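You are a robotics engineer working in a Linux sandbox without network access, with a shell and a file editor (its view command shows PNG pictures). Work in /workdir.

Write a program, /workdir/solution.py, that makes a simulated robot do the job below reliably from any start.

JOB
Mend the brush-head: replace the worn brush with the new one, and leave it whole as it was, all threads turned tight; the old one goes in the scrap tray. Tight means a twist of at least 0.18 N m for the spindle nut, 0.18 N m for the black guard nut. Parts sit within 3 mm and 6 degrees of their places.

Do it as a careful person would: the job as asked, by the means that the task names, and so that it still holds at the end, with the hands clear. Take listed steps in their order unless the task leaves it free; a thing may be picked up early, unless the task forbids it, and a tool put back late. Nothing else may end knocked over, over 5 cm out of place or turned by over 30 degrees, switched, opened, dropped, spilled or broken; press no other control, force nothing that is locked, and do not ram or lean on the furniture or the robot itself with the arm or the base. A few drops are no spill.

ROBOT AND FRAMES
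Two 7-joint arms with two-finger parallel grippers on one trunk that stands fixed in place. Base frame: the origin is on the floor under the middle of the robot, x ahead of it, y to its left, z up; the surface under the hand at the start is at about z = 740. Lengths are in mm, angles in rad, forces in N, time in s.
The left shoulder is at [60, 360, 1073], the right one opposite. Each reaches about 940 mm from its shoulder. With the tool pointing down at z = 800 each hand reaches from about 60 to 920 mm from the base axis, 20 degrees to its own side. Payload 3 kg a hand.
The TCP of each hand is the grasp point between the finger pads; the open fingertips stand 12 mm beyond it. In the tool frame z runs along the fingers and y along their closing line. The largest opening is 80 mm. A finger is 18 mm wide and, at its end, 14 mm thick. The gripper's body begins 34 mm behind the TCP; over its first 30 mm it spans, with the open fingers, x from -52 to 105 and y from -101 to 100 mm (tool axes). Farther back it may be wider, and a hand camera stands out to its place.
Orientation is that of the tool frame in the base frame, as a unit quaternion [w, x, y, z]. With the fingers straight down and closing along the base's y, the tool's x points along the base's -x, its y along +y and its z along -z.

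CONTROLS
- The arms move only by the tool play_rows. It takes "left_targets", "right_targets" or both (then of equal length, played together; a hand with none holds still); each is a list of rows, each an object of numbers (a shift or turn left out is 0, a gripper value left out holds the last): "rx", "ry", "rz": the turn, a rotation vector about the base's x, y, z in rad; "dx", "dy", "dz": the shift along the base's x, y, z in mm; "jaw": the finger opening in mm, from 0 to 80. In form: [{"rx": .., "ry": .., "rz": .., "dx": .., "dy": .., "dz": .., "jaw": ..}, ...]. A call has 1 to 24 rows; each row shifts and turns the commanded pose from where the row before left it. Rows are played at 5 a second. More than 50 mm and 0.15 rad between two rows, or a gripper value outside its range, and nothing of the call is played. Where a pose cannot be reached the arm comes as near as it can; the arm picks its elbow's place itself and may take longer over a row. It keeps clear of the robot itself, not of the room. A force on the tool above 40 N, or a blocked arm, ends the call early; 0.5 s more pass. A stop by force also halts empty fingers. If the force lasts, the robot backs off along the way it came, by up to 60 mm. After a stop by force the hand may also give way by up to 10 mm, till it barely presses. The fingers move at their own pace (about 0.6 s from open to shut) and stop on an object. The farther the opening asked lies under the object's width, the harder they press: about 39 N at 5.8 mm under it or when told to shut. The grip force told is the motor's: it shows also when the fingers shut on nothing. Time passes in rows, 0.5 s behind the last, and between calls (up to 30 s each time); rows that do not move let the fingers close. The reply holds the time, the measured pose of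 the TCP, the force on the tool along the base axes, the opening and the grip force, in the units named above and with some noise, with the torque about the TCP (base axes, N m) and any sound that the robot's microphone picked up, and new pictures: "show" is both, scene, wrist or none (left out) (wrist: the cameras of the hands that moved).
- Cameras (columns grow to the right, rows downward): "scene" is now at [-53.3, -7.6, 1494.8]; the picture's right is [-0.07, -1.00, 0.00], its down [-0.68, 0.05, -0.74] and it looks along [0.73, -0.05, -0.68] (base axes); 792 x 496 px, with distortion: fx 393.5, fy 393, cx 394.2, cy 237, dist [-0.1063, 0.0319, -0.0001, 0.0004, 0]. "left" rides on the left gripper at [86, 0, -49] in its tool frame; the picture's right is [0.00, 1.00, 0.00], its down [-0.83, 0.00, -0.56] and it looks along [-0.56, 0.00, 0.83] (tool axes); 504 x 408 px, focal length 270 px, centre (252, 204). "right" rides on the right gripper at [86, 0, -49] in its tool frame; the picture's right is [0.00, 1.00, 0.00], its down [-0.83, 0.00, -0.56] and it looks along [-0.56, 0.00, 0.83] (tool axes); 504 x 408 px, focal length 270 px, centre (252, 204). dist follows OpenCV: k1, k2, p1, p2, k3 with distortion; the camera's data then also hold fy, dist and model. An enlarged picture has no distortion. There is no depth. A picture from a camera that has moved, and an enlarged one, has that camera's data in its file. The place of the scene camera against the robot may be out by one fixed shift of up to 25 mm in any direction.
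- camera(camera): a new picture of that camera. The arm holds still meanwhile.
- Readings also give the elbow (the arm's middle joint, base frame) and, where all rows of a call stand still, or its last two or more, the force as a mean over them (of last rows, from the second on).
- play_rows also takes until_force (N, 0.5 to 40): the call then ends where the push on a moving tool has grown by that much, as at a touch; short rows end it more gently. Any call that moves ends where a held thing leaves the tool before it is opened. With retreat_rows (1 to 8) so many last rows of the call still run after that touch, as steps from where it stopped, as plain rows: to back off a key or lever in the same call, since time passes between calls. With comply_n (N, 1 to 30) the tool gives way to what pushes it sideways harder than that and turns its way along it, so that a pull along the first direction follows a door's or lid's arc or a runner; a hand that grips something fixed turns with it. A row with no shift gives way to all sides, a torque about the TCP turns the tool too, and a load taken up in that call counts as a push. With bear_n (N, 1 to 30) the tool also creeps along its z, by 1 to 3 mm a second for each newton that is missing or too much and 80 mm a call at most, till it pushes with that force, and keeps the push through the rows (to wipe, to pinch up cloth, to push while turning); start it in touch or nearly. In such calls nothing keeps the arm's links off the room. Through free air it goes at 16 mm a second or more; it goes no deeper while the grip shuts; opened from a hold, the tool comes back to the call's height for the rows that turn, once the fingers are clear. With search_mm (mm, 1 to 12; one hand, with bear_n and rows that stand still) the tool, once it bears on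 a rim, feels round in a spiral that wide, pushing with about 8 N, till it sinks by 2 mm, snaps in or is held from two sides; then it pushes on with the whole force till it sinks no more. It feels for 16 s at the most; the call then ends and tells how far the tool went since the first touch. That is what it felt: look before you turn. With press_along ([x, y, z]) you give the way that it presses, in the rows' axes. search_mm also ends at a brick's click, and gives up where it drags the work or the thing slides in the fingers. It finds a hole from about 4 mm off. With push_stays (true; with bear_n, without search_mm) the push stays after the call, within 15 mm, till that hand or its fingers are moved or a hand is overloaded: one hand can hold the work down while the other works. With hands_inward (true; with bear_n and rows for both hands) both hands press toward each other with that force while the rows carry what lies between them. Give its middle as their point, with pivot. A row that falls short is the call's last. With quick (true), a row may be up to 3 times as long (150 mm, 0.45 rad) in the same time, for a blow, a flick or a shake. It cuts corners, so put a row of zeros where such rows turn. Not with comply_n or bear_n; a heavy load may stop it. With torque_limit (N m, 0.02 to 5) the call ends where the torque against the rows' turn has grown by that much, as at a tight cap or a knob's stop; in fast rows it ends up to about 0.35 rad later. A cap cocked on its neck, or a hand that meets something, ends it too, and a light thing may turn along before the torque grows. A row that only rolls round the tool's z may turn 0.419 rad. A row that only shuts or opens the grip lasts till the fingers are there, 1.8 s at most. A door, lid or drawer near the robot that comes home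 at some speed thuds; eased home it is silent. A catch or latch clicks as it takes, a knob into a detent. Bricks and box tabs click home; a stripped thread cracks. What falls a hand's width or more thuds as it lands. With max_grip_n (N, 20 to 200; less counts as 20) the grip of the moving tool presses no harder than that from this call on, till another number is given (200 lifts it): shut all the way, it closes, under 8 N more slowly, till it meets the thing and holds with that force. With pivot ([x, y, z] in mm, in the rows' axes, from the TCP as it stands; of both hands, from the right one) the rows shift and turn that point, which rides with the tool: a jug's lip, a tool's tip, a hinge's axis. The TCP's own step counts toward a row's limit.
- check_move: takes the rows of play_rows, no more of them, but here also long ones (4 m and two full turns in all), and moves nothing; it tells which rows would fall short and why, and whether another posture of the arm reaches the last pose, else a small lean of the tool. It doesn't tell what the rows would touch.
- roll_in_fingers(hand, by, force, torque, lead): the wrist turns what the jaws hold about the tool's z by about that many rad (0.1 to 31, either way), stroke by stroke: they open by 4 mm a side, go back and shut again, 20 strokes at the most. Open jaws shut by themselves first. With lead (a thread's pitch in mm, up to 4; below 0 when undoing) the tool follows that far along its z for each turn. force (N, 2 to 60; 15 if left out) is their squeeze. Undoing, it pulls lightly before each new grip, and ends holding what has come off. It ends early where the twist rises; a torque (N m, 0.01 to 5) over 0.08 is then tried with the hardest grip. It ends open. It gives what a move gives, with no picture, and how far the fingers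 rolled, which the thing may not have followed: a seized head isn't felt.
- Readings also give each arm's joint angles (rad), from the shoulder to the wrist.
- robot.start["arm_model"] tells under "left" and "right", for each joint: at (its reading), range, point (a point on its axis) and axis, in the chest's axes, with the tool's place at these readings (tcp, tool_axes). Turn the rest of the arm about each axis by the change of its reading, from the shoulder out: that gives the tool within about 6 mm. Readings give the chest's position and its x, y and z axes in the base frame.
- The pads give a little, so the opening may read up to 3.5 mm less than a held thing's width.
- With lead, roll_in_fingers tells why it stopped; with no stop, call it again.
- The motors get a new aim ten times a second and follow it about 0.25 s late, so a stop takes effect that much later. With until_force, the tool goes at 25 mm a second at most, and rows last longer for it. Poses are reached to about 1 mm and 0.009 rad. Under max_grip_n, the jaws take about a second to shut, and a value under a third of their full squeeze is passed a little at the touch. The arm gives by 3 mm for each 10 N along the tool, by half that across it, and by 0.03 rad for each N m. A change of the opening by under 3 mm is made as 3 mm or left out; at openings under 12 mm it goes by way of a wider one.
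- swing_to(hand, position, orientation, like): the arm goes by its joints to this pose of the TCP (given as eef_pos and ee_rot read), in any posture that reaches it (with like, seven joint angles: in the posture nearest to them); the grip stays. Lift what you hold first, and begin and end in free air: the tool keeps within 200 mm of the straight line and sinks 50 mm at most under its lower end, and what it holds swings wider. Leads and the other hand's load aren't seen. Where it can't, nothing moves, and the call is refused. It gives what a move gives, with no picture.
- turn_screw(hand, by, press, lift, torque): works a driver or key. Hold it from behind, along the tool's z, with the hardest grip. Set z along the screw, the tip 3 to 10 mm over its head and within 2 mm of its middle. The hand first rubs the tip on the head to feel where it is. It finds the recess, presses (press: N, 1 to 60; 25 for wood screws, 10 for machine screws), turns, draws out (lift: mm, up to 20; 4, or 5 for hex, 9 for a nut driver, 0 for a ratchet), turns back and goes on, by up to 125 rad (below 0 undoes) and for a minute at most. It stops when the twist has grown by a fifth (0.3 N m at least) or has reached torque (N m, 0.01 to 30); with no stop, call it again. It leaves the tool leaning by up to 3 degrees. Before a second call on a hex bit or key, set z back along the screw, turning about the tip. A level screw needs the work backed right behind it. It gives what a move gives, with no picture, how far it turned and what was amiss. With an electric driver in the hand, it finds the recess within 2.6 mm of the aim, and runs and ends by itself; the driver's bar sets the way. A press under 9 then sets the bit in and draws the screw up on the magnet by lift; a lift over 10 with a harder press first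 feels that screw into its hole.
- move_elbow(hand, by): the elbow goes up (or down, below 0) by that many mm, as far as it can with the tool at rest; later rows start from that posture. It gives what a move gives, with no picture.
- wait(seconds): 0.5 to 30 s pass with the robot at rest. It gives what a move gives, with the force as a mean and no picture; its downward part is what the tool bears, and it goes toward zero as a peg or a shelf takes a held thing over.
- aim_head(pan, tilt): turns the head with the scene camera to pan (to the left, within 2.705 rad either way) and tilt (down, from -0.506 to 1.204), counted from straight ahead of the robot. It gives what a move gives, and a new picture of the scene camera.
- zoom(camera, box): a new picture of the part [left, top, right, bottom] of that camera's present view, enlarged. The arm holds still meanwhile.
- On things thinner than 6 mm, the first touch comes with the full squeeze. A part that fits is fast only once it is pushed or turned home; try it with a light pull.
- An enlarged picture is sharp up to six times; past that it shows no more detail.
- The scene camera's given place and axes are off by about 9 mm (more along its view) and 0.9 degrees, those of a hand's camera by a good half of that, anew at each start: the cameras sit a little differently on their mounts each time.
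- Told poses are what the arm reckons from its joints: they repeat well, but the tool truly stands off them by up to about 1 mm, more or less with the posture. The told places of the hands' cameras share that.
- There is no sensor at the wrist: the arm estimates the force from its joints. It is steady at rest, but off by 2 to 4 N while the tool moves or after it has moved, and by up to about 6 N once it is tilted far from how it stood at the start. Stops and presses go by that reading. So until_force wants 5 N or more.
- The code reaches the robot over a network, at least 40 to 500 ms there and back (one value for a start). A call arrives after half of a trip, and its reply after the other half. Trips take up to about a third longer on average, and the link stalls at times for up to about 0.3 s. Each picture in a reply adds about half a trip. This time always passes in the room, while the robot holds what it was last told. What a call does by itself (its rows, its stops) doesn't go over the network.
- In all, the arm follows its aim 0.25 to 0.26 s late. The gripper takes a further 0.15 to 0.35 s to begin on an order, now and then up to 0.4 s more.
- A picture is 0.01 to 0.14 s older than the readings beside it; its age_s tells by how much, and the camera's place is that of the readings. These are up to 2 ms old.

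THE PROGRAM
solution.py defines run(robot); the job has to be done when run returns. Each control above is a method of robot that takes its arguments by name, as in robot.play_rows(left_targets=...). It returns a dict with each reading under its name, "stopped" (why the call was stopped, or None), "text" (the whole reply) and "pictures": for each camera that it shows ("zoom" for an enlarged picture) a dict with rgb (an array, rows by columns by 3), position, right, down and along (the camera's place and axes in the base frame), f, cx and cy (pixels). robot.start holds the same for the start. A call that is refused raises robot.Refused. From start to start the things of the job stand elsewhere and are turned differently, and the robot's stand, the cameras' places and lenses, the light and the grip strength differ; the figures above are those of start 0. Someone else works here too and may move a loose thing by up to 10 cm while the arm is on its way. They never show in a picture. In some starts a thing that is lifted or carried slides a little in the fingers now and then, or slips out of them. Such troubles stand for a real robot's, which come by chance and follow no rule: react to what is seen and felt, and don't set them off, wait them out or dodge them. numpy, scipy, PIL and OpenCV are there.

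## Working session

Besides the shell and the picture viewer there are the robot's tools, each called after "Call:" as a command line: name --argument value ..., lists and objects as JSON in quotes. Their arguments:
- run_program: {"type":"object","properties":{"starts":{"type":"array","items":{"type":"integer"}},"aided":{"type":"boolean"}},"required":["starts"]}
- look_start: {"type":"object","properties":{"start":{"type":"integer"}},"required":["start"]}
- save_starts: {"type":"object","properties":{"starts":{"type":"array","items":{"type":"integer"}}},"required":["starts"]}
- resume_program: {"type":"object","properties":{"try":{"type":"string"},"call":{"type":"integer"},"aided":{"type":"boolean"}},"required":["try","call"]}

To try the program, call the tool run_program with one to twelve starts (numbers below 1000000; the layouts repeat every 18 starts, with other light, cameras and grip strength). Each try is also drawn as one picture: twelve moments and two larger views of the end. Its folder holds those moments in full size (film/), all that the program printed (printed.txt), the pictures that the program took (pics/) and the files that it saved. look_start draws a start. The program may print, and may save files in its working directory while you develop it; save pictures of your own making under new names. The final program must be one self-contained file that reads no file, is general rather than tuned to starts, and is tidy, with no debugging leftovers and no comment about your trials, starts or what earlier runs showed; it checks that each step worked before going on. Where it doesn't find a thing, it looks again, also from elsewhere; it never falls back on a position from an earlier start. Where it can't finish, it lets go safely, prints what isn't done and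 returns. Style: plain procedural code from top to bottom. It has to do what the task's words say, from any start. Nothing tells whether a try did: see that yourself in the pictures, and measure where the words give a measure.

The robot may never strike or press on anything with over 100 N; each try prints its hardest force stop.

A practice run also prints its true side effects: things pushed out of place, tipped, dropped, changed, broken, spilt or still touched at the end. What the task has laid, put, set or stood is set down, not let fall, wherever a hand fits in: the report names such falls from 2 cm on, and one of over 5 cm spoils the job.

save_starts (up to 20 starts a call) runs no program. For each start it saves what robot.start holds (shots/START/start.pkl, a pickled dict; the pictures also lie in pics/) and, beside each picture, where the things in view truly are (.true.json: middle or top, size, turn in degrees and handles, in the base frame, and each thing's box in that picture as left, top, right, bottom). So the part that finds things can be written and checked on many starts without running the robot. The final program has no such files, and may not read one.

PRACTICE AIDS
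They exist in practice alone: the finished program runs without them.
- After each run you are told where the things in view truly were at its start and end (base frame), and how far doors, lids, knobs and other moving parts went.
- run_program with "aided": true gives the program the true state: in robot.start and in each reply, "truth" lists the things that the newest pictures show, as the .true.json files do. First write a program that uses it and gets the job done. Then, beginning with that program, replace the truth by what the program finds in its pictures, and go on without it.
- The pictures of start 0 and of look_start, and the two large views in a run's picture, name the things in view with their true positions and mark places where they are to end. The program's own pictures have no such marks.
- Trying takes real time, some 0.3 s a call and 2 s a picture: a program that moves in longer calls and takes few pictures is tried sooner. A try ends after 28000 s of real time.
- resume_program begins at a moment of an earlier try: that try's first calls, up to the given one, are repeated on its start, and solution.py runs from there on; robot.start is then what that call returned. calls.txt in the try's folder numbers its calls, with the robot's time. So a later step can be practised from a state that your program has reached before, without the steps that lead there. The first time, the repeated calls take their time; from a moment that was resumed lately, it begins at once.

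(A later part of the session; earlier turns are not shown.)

```bash
cd /workdir; wc -l dev/main.py solution.py; cat dev/build.sh
```

```text
  1615 dev/main.py
  1616 solution.py
  3231 total
#!/bin/bash
# build.sh [steps|final]
cd /workdir
if [ "$1" = final ]; then grep -v '#D$' dev/main.py | cat -s > /tmp/s.py; python - <<'P'
import re
s=open('/workdir/dev/main.py').read()
s='\n'.join(l for l in s.split('\n') if not l.endswith('#D'))
s=re.sub(r'\n{4,}','\n\n\n',s)
open('/workdir/solution.py','w').write(s)
P
else cp dev/main.py solution.py; echo "STEPS = ${1:-99}; DROP = ${2:-(0,0,0,0)}" >> solution.py; fi
python -c "import ast;ast.parse(open('/workdir/solution.py').read())"
```

```bash
cd /workdir; sed -n 1,520p dev/main.py
```

```text
"""Replaces the worn brush of the brush-head and puts the head together again.

Places are given in the head's own frame: u runs along the two posts to the robot's right, v points
away from the robot and h is the height over the table, all in mm. A part's place is the middle of its top.
"""
from copy import copy
from itertools import product
from types import SimpleNamespace

import cv2
import numpy as np
from scipy.optimize import least_squares
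from scipy.spatial.transform import Rotation

UP = np.array([0.0, 0.0, 1.0])
SIDE = {"right": 1, "left": -1}
OTHER = {"right": "left", "left": "right"}
ROW_KEYS = ("dx", "dy", "dz", "rx", "ry", "rz")
TABLE_Z = 740.0
MAT_H, BASE_H, TRAY_FLOOR_H, TRAY_RIM_H = 12.0, 42.8, 16.0, 37.0
MAT_FRONT_V = -145.0
TRAVEL_H = 210.0                # with the TCP this high, an upright part in the fingers clears the head
POST_U, POST_H, SPINDLE_H = 78.0, 159.0, 136.0
SCREWS = [(u, v, BASE_H) for u in (-90.0, 90.0) for v in (-40.0, 40.0)]
SCREW_RINGS = [(3.8, 0)]
SLANT = np.radians(45)          # lean that keeps the palm off the spindle when gripping a low part
OUTREACH = np.radians(-12)      # lean that gains some reach
BACKWARD = np.radians(-22)      # farthest lean the other way at which the camera clears the bench
FULL_STRETCH = 708.0            # farthest comfortable distance from shoulder to wrist
TIGHT_NM = 0.35
ATTEMPTS = 12

# Ranges of log(red / green) and log(blue / green).
COLOURS = {
    "grey": (-0.12, 0.18, -0.2, 0.12), "brass": (0.0, 0.45, -1.5, -0.45), "green": (-2.0, -0.3, -2.0, -0.2),
    "blue": (-2.0, -0.12, 0.14, 2.0), "brown": (0.3, 0.65, -0.7, -0.28), "beige": (0.02, 0.18, -0.3, -0.09),
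    "red": (0.15, 1.0, -0.32, 0.02), "yellow": (0.05, 0.4, -2.0, -0.6), "mat": (-0.05, 0.02, -0.025, 0.05),
}

# seat: place on the head; spare: where it waits meanwhile; drums: its body as (radius, from depth, to depth);
# width, sink, gap, lean: what the fingers shut to, how deep they reach, their opening and the tool's lean;
# shifts: how far off its middle it may be gripped when it lies awkwardly; rings: its plainest circular edges
# as (radius, depth); paint: (colour, radius, depth); thread: its pitch and how far over its seat it is free.
NUT = dict(tall=14, radius=14, drums=[(14, 0, 10), (7.5, 10, 14)], width=28, sink=12.0, gap=34, lean=0.0,
           shifts=[0], rings=[(3.4, 0), (13.5, 0), (14, 10)], paint=("grey", 8.5, 0), thread=(1.0, 6.0))
BRUSH = dict(tall=28, radius=44, drums=[(15, 0, 12), (45, 12, 28)], width=30, sink=10.3, gap=44, lean=SLANT,
             shifts=[31, -31], rings=[(6.6, 0), (14.5, 0), (22, 12), (44.5, 12)], thread=None)
PARTS = {name: SimpleNamespace(**values) for name, values in {
    "left nut": dict(NUT, seat=(-POST_U, 0, 164), spare=(-130, -205)),
    "right nut": dict(NUT, seat=(POST_U, 0, 164), spare=(135, -215)),
    "guard": dict(seat=(0, 0, 150), spare=(0, -280), tall=6, radius=24, drums=[], width=48, sink=5.0, gap=62,
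                  lean=0.0, shifts=[0, 40, -40, 80, -80], rings=[(4.0, 0)], paint=("red", 10, 0), thread=None),
    "spindle nut": dict(NUT, seat=(0, 0, 139), spare=(-50, -205), radius=16, drums=[(16, 0, 10), (8, 10, 14)],
                        width=32, sink=12.5, gap=40, rings=[(4.4, 0), (15.5, 0), (16, 10)], paint=("brass", 10, 0),
                        thread=(1.25, 7.0)),
    "flange": dict(seat=(0, 0, 125), spare=(45, -210), tall=11, radius=26, drums=[(14, 0, 8), (26, 8, 11)],
                   width=28, sink=7.0, gap=40, lean=0.0, shifts=[0, 19], rings=[(6.6, 0), (13.5, 0), (25.8, 8)],
                   paint=("grey", 20, 8), thread=None),
    "green brush": dict(BRUSH, seat=(0, 0, 114), spare=(0, -104), paint=("green", 33, 12)),
    "spacer": dict(seat=(0, 0, 86), spare=(100, -118), tall=12, radius=14, drums=[(14, 0, 12)], width=28, sink=10.3,
                   gap=44, lean=SLANT, shifts=[0], rings=[(6.6, 0), (13.7, 0)], paint=("blue", 10, 0), thread=None),
    "worn brush": dict(BRUSH, seat=(0, 0, 74), spare=(200, -95), rings=BRUSH["rings"][:3], paint=("beige", 29, 12)),
    "new brush": dict(BRUSH, seat=(0, 0, 74), spare=(-200, -95), paint=("brown", 33, 12)),
}.items()}

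# aim: commanded pose of each hand; mount, tint: corrections of its camera; head: (x, y, table z, turn) as that
# hand sees it; seated: parts on the head and how far over their seats; loose: last seen poses of the others;
# held: the part in the fingers and its pose in the tool's frame; failed: grasps that did not work;
# idle_twists: each hand's torque readings while it was empty.
S = SimpleNamespace()
np.set_printoptions(suppress=True, precision=2, linewidth=200)  #D
def dbg(*a): S.log.append(f"# [{S.reply['time_s']:.0f}|{S.calls[0]}] " + " ".join(map(str, a)))  #D
def true(name): return " ".join(f"T{np.array(t['centre'])}y{t['yaw']:.0f}t{t['tilt']}" for t in S.truth if {'left nut': 'black', 'right nut': 'black', 'guard': 'brush guard'}.get(name, name) in t['name'] and 'centre' in t)  #D


class Setback(Exception):
    """A step went wrong; another attempt may put it right."""


class NotFound(Setback):
    """A search of the whole bench did not turn a thing up."""


# ---------------------------------------------------------------- geometry

def wrap(angle, period=2 * np.pi):
    return (angle + period / 2) % period - period / 2


def turn_z(angle):
    return Rotation.from_euler("z", angle).as_matrix()


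def tool_axes(yaw, lean, bank=0.0):
    """Fingers down, leaned about their closing line, that line tipped by the bank, all turned about the vertical."""
    return Rotation.from_euler("ZXY", [yaw, bank, lean]).as_matrix() @ np.diag([-1.0, 1.0, -1.0])


def yaw_of(axes):
    return np.arctan2(-axes[0, 1], axes[1, 1])


def upright(top, yaw=0.0):
    """The pose of a part that lies the right way up. The guard's length runs along the yaw."""
    return SimpleNamespace(top=top, axes=turn_z(yaw))


def to_base(head, place):
    return head[:3] + np.asarray(place, float) @ turn_z(head[3] - np.pi / 2).T


def to_head(head, point):
    return (np.asarray(point, float) - head[:3]) @ turn_z(head[3] - np.pi / 2)


def seat(hand, name):
    return to_base(S.head[hand], PARTS[name].seat)


def post_line(hand):
    """The yaw of the seated guard."""
    return S.head[hand][3] + np.pi / 2


def shoulder(hand):
    return np.array([60.0, -360.0 * SIDE[hand], 1073.0])


def bearing(hand, point):
    x, y, _ = point - shoulder(hand)
    return np.arctan2(y, x)


def span(hand, point):
    return np.linalg.norm((point - shoulder(hand))[:2])


def nearer_hand(point):
    return min(SIDE, key=lambda hand: span(hand, point))


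def within(hand, point, limit):
    """The point, drawn level toward the shoulder until it is no farther off than the limit."""
    return point - (point - shoulder(hand)) * [1, 1, 0] * max(0.0, 1 - limit / span(hand, point))


def in_reach(hand, point, yaw, lean):
    along = tool_axes(yaw, lean)[:, 2]
    arm = point - 207 * along - shoulder(hand)
    return np.hypot(arm @ along, np.linalg.norm(np.cross(arm, along)) - 88) <= FULL_STRETCH


def floor_under(hand, point):
    """The point on the mat or the table that lies under this one."""
    u, v, _ = to_head(S.head[hand], point)
    return to_base(S.head[hand], (u, v, MAT_H if abs(u) < 360 and 0 < v - MAT_FRONT_V < 300 else 0.0))


def lies_flat(name):
    """Tells whether a loose part lies the right way up on the mat or the table."""
    pose = S.loose[name]
    floor = floor_under(nearer_hand(pose.top), pose.top)
    return pose.axes[2, 2] > 0.999 and abs(pose.top[2] - PARTS[name].tall - floor[2]) < 3


def skew(hand, name, axes):
    """By how much a part with these axes is turned against the line of the posts; round parts never are."""
    return abs(wrap(yaw_of(axes) - post_line(hand), np.pi)) if name == "guard" else 0.0


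def other_parts(hand, name):
    """The poses of all parts but this one."""
    poses = {other: upright(seat(hand, other), post_line(hand)) for other in S.seated}
    return {other: pose for other, pose in {**poses, **S.loose}.items() if other != name}


# ---------------------------------------------------------------- moving

def reading(hand, key):
    return np.array(S.reply[f"{hand}_{key}"], float)


def tcp(hand):
    return reading(hand, "eef_pos")


def measured_axes(hand):
    return Rotation.from_quat(np.roll(reading(hand, "ee_rot"), -1)).as_matrix()


def adopt_pose(hand):
    """Takes the measured pose as the commanded one, with the yaw inside the wrist's range."""
    axes = measured_axes(hand)
    middle = bearing(hand, tcp(hand)) + SIDE[hand] * np.pi / 4
    S.aim[hand] = SimpleNamespace(point=tcp(hand), axes=axes, yaw=middle + wrap(yaw_of(axes) - middle),
                                  lean=np.arctan2(axes[2, 0], -axes[2, 2]),
                                  bank=np.arcsin(axes[2, 1]) if abs(axes[2, 1]) > 0.04 else 0.0)


def rows_to(hand, point=None, yaw=None, lean=None, bank=0.0, step=45.0, roll=0.135):
    """Rows from the commanded pose to a new one, which becomes the commanded pose."""
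    aim = S.aim[hand]
    point = aim.point if point is None else np.array(point, float)
    start = np.array([aim.yaw, aim.lean, aim.bank])
    end = np.r_[aim.yaw if yaw is None else yaw, start[1:] if lean is None else (lean, bank)]
    only_rolls = np.abs([start[1:], end[1:]]).max() < 0.02 and np.linalg.norm(point - aim.point) < 2.5
    turn = np.linalg.norm(end - start) / (roll if only_rolls else min(roll, 0.11 if start[2] or end[2] else 0.135))
    count = int(np.ceil(max(1, turn, np.linalg.norm(point - aim.point) / step)))
    rows = []
    for share in np.arange(1, count + 1) / count:
        axes = tool_axes(*(start + (end - start) * share))
        values = np.r_[(point - aim.point) / count, Rotation.from_matrix(axes @ aim.axes.T).as_rotvec()]
        rows.append(dict(zip(ROW_KEYS, values.round(6).tolist())))
        aim.axes = axes
    aim.point, (aim.yaw, aim.lean, aim.bank) = point, end
    return rows


def rows_across(hand, point, yaw):
    """Rows for an upright tool that turn what they can on the way and roll the rest at the end."""
    aim = S.aim[hand]
    most = 0.135 * np.ceil(np.linalg.norm(point - aim.point) / 45)
    rows = rows_to(hand, point, aim.yaw + np.clip(yaw - aim.yaw, -most, most), 0.0)
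    return rows + (rows_to(hand, yaw=yaw, roll=0.4) if abs(yaw - aim.yaw) > 1e-6 else [])


def play(hand, rows, **options):
    """Plays the rows and tells whether the hand got to their end."""
    for start in range(0, len(rows), 24):
        try:
            S.reply = S.robot.play_rows(**{hand + "_targets": rows[start:start + 24]}, **options)
        except S.robot.Refused as refusal:
            adopt_pose(hand)
            raise Setback(f"a move was refused ({refusal})")
        if S.reply["stopped"]:
            break
    aim = S.aim[hand]
    twist = Rotation.from_matrix(measured_axes(hand) @ aim.axes.T).magnitude()
    arrived = not S.reply["stopped"] and twist < 0.07 and np.linalg.norm(tcp(hand) - aim.point) < 8
    S.log.append(f"[{S.reply['time_s']:.1f}|{S.calls[0]}] {hand[0]} n={len(rows)} {options or ''} at {to_head(S.head[hand], tcp(hand)) if hand in S.head else tcp(hand)} e={tcp(hand) - aim.point} yaw={np.degrees(aim.yaw):.0f} lean={np.degrees(aim.lean):.0f} eR={np.round(1000 * Rotation.from_matrix(measured_axes(hand) @ aim.axes.T).as_rotvec())} F={reading(hand, 'ft_force')} Tz={reading(hand, 'wrist_torque')[2]} w={reading(hand, 'width')} g={reading(hand, 'finger_force')} q={reading(hand, 'joint angles')} {(S.reply['stopped'] or '')[:110]} {[l for l in S.reply['text'].splitlines() if not l.startswith(('left', 'right', 'chest', 'head pan', 'time_s', 'stop', 'truth'))] or ''}")  #D
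    if not arrived:
        adopt_pose(hand)
    elif reading(hand, "finger_force") < 5 and abs(aim.lean) < 0.3:
        S.idle_twists[hand].append(reading(hand, "wrist_torque")[2])
    if S.held and S.held.hand == hand and ("left the tool" in (S.reply["stopped"] or "")
                                           or reading(hand, "width") < S.held.width - 9):
        abandon(f"the {S.held.name} slipped out of the fingers", 80)
    return arrived


def move(hand, rows):
    """Plays rows through free air and makes up what they miss their end by."""
    goal = S.aim[hand]
    arrived = play(hand, rows)
    if not S.reply["stopped"] and (not arrived or np.linalg.norm(tcp(hand) - goal.point) > 1.8):
        dbg("RESYNC", tcp(hand) - goal.point)  #D
        adopt_pose(hand)
        arrived = play(hand, rows_to(hand, goal.point, goal.yaw, goal.lean))
    if not arrived:
        raise Setback(f"the {hand} hand was held up: {S.reply['stopped'] or 'out of reach'}")


def feel_to(hand, point, force=6, step=2.5):
    """Moves slowly and stops at a touch. Tells whether it touched."""
    return not play(hand, rows_to(hand, point, step=step), until_force=force)


def grip(hand, name, width=None):
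    """Shuts the fingers and makes sure that they have met the part."""
    width = width or PARTS[name].width
    play(hand, [{"jaw": 0}], max_grip_n=40)
    shut = reading(hand, "width")
    if not 0.8 * width < shut < 1.09 * width:
        let_go(hand, max(shut + 8, PARTS[name].gap))
        raise Setback(f"the fingers shut to {shut} mm, which is not the {name}")


def hold(hand, name, pose):
    """Notes that the part, which has this pose now, rides with the tool from here on."""
    aim = S.aim[hand]
    S.seated.pop(name, None)
    S.loose.pop(name, None)
    S.held = SimpleNamespace(name=name, hand=hand, width=reading(hand, "width"),
                             top=(pose.top - aim.point) @ aim.axes, axes=aim.axes.T @ pose.axes)


def let_go(hand, gap):
    S.held = None
    play(hand, [{"jaw": min(80.0, float(gap))}])


def abandon(reason, gap):
    """Opens the fingers and breaks the step off; the part that they held has to be looked for anew."""
    hand = S.held.hand
    S.loose[S.held.name] = upright(tcp(hand), yaw_of(S.aim[hand].axes @ S.held.axes))
    let_go(hand, gap)
    raise Setback(reason)


def travel_level(hand):
    """The height at which the hand crosses the bench; a part held off its middle needs more."""
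    table = S.head[hand][2] if hand in S.head else TABLE_Z
    return table + TRAVEL_H + (2 * max(0.0, np.linalg.norm(S.held.top) - 6) if S.held else 0.0)


def rows_up(hand):
    """Rows straight up to the travelling height."""
    rise = travel_level(hand) - S.aim[hand].point[2]
    return rows_to(hand, S.aim[hand].point + UP * rise, step=25 if S.held else 40) + [{"dz": 0}] if rise > 2 else []


def rows_over(hand, point, yaw, lean, bank):
    """Rows up and across to the pose above a point; a change of lean is made well inside the arm's reach."""
    rows = rows_up(hand)
    aim = S.aim[hand]
    over = np.r_[point[:2], max(point[2], travel_level(hand))]
    if abs(lean - aim.lean) > 0.02 or aim.bank:
        if abs(aim.lean) > 0.02 or aim.bank:
            rows += rows_to(hand, within(hand, aim.point, 740), lean=0.0)
        rows += rows_across(hand, within(hand, over, 740), yaw)
    if max(abs(lean), abs(aim.lean), abs(bank)) < 0.02:
        return rows + rows_across(hand, over, yaw)
    return rows + rows_to(hand, over, yaw, lean, bank)


def raise_elbow(hand):
    """Long turns of the wrist swing the elbow aside, where the shoulder may run into its stops."""
    joints = reading(hand, "joint angles")
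    if abs(np.sin(joints[1]) * np.sin(joints[2])) > 0.25 and abs(S.aim[hand].lean) < 0.3:
        middle = bearing(hand, tcp(hand)) + SIDE[hand] * np.pi / 4
        yaw = np.clip(S.aim[hand].yaw, middle - 1, middle + 1)
        move(hand, rows_up(hand) + rows_to(hand, yaw=yaw, roll=0.4))
        S.reply = S.robot.move_elbow(hand=hand, by=150)
        dbg("elbow", joints, reading(hand, "joint angles"), S.reply["stopped"])  #D


def rest(hand):
    """Takes a hand out of the way of the work and of the other arm, into an easy posture."""
    home = np.array([450.0, -470.0 * SIDE[hand], 1100.0])
    if np.linalg.norm(tcp(hand) - home) < 20:
        return
    rows = rows_up(hand)
    if abs(S.aim[hand].lean) > 0.02 or S.aim[hand].bank:
        rows += rows_to(hand, within(hand, S.aim[hand].point, 700) + UP * 50, lean=0.0)
    rows += rows_to(hand, yaw=np.clip(S.aim[hand].yaw, -1.5, 1.5), roll=0.4)
    arrived = play(hand, rows + rows_across(hand, home, 0.0))
    if not arrived:
        move(hand, rows_to(hand, np.r_[tcp(hand)[:2], home[2] - 50]))
    if not arrived or np.abs(reading(hand, "joint angles")[[0, 2, 4]]).max() > 1.2:
        S.reply = S.robot.swing_to(hand=hand, position=home.tolist(), orientation=[0, 0, 1, 0],
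                                   like=[float(angle) for angle in S.robot.start[f"{hand}_joint angles"]])
        dbg("SWING", arrived, reading(hand, "joint angles"), S.reply["stopped"])  #D
        adopt_pose(hand)


def travel(hand, point, yaw, lean=0.0, gap=None, bank=0.0):
    """Goes up, over and down to a pose."""
    rest(OTHER[hand])
    if np.linalg.norm((point - tcp(hand))[:2]) > 100:
        raise_elbow(hand)
    rows = rows_over(hand, point, yaw, lean, bank)
    if gap is not None:
        rows[-1]["jaw"] = min(80.0, float(gap))
    move(hand, rows)
    if S.aim[hand].point[2] - point[2] > 2:
        move(hand, rows_to(hand, point, step=35))


def can_travel(hand, point, yaw, lean, bank=0.0):
    """Asks the robot whether the arm can go that way."""
    rest(OTHER[hand])
    aim = copy(S.aim[hand])
    rows = rows_over(hand, point, yaw, lean, bank) + rows_to(hand, point)
    S.aim[hand] = aim
    merged = []
    for steps in np.array_split([[row.get(key, 0) for key in ROW_KEYS] for row in rows], min(len(rows), 12)):
        turn = Rotation.identity()
        for step in steps:
            turn = Rotation.from_rotvec(step[3:]) * turn
        merged.append(dict(zip(ROW_KEYS, np.r_[steps[:, :3].sum(0), turn.as_rotvec()].tolist())))
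    return "every row is in reach" in S.robot.check_move(**{hand + "_targets": merged})["text"]


# ---------------------------------------------------------------- seeing

def corrected(picture, mount):
    """The picture's camera, shifted and turned by the correction of its mount."""
    left, _, right = np.linalg.svd(np.column_stack([picture[key] for key in ("right", "down", "along")]))
    axes = left @ right
    return SimpleNamespace(rgb=picture["rgb"], f=picture["f"], middle=np.array([picture["cx"], picture["cy"]]),
                           centre=picture["position"] + axes @ mount[:3],
                           axes=axes @ Rotation.from_rotvec(mount[3:]).as_matrix())


def photograph(hand, box=None):
    """A picture from a hand's camera, or an enlarged part of one, without its colour cast."""
    if box is None:
        picture = S.robot.camera(camera=hand)["pictures"][hand]
    else:
        picture = S.robot.zoom(camera=hand, box=box)["pictures"]["zoom"]
    return dict(picture, rgb=(picture["rgb"] / S.tint[hand]).astype(np.float32))


def look(hand, box=None):
    return corrected(photograph(hand, box), S.mount[hand])


def project(view, points):
    local = (points - view.centre) @ view.axes
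    return view.middle + view.f * local[..., :2] / np.maximum(local[..., 2:], 1.0)


def on_level(view, point, z):
    """Where the line of sight to a point crosses a height."""
    return view.centre + (point - view.centre) * (z - view.centre[2]) / (point[2] - view.centre[2])


def flatten(view, centre, cells, cell):
    """The picture laid on a level square round the centre; what the camera does not see is black."""
    steps = np.arange(-cells, cells + 1) * cell
    x, y = np.meshgrid(steps, steps)
    pixels = project(view, centre + np.dstack([x, y, 0 * x])).astype(np.float32)
    return cv2.remap(view.rgb, pixels[..., 0], pixels[..., 1], cv2.INTER_CUBIC).clip(0)


def coloured(image, colour):
    red, green, blue = np.moveaxis(np.log(image + 5.0), -1, 0)
    low_r, high_r, low_b, high_b = COLOURS[colour]
    return ((low_r < red - green) & (red - green < high_r) & (low_b < blue - green) & (blue - green < high_b)
            & (image.max(-1) > 0))


def painted(image, colour):
    """Where the image may show a part of this colour; metal glares white at times."""
    return coloured(image, colour) | (image.min(-1) > 200) & (colour in ("brass", "grey"))


def edges_in(image):
    """The strength of the edge at each pixel, and that times the cosine and sine of its doubled direction."""
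    smooth = cv2.GaussianBlur(np.log(image + 15), (0, 0), 1.0)
    gx, gy = cv2.Sobel(smooth, -1, 1, 0) / 8, cv2.Sobel(smooth, -1, 0, 1) / 8
    strength = np.sqrt((gx * gx + gy * gy).mean(2))
    return strength, np.dstack([(gx * gx - gy * gy).mean(2), (2 * gx * gy).mean(2)]) / (strength[..., None] + 1e-9)


def annulus(radius, width):
    """A ring-shaped filter and the direction of each of its cells."""
    size = int(np.ceil(radius + 3 * width))
    x, y = np.meshgrid(*[np.arange(-size, size + 1)] * 2)
    weights = np.exp(-0.5 * ((np.hypot(x, y) - radius) / width) ** 2)
    return weights / weights.sum(), np.arctan2(y, x), size


def match_map(view, near, reach, cell, rings, paint=None):
    """For each cell round a point, how well the picture shows these circular edges and this colour there."""
    cells = int(round(reach / cell))
    score = 0.0
    for radius, depth in rings:
        weights, angle, rim = annulus(radius / cell, 0.8)
        strength, doubled = edges_in(flatten(view, near - UP * depth, cells + rim, cell))
        ring = (cv2.filter2D(doubled[..., 0] / (strength + 0.04), -1, weights * np.cos(2 * angle))
                + cv2.filter2D(doubled[..., 1] / (strength + 0.04), -1, weights * np.sin(2 * angle)))
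        score = score + ring[rim:-rim, rim:-rim] / len(rings)
    if paint:
        colour, radius, depth = paint
        weights, _, rim = annulus(radius / cell, 1.5 / cell)
        mask = painted(flatten(view, near - UP * depth, cells + rim, cell), colour).astype(np.float32)
        score = score * np.minimum(1, 0.2 + 1.3 * cv2.filter2D(mask, -1, weights)[rim:-rim, rim:-rim])
    return score


def peaks(score, near, cell, count):
    """The best local maxima of a match map, as (score, point)."""
    inner = (score == cv2.dilate(score, np.ones((7, 7), np.uint8)))[1:-1, 1:-1]
    found = []
    for row, column in sorted(np.argwhere(inner) + 1, key=lambda at: -score[at[0], at[1]])[:count]:
        lines = score[row, column - 1:column + 2], score[row - 1:row + 2, column]
        fine = [0.5 * (a - c) / min(a - 2 * b + c, -1e-9) for a, b, c in lines]
        found.append((score[row, column], near + np.r_[(np.array([column, row]) + fine - len(score) // 2) * cell, 0]))
    return found or [(0.0, near)]


def best_match(view, near, reach, cell, rings, paint=None):
    return peaks(match_map(view, near, reach, cell, rings, paint), near, cell, 1)[0]


def sharpen(view, point, rings):
    """The middle of the bore, to a fraction of a millimetre."""
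    return best_match(view, point, 2.5, 0.25, rings[:1])[1]


def best_pair(view, near, reach, part):
    """Two matches about as far apart as the posts: their score, their middle and the direction between them."""
    found = peaks(match_map(view, near, reach + POST_U, 0.7, part.rings, part.paint), near, 0.7, 12)
    pairs = [(min(a, b), p, q) for i, (a, p) in enumerate(found) for b, q in found[:i]
             if abs(np.linalg.norm(p - q) - 2 * POST_U) < 20]
    if not pairs:
        return 0.0, near, 0.0
    score, p, q = max(pairs, key=lambda pair: pair[0])
    p, q = sharpen(view, p, part.rings), sharpen(view, q, part.rings)
    middle = view.centre + ((p + q) / 2 - view.centre) * 2 * POST_U / np.linalg.norm(p - q)
    return score, middle, np.arctan2(*(q - p)[1::-1])


# ---------------------------------------------------------------- finding the head

def blob_in_scene(picture, colour, height):
    """Rough place of the largest patch of a colour that a scene picture shows within the arms' reach."""
    _, _, stats, centres = cv2.connectedComponentsWithStats(
        cv2.morphologyEx(coloured(picture["rgb"].astype(np.float32), colour).astype(np.uint8),
                         cv2.MORPH_CLOSE, np.ones((5, 5), np.uint8)))
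    view = corrected(picture, np.zeros(6))
    lens = np.array([[picture["f"], 0, picture["cx"]], [0, picture["fy"], picture["cy"]], [0, 0, 1]])
    for label in np.argsort(-stats[1:, cv2.CC_STAT_AREA]) + 1:
        ray = view.axes @ np.r_[cv2.undistortPoints(centres[label][None, None], lens, picture["dist"]).ravel(), 1]
        point = view.centre + ray * (TABLE_Z + height - view.centre[2]) / ray[2]
        if stats[label, cv2.CC_STAT_AREA] >= 40 and point[0] > 250 and span(nearer_hand(point), point) < 920:
            return point
    return None
```

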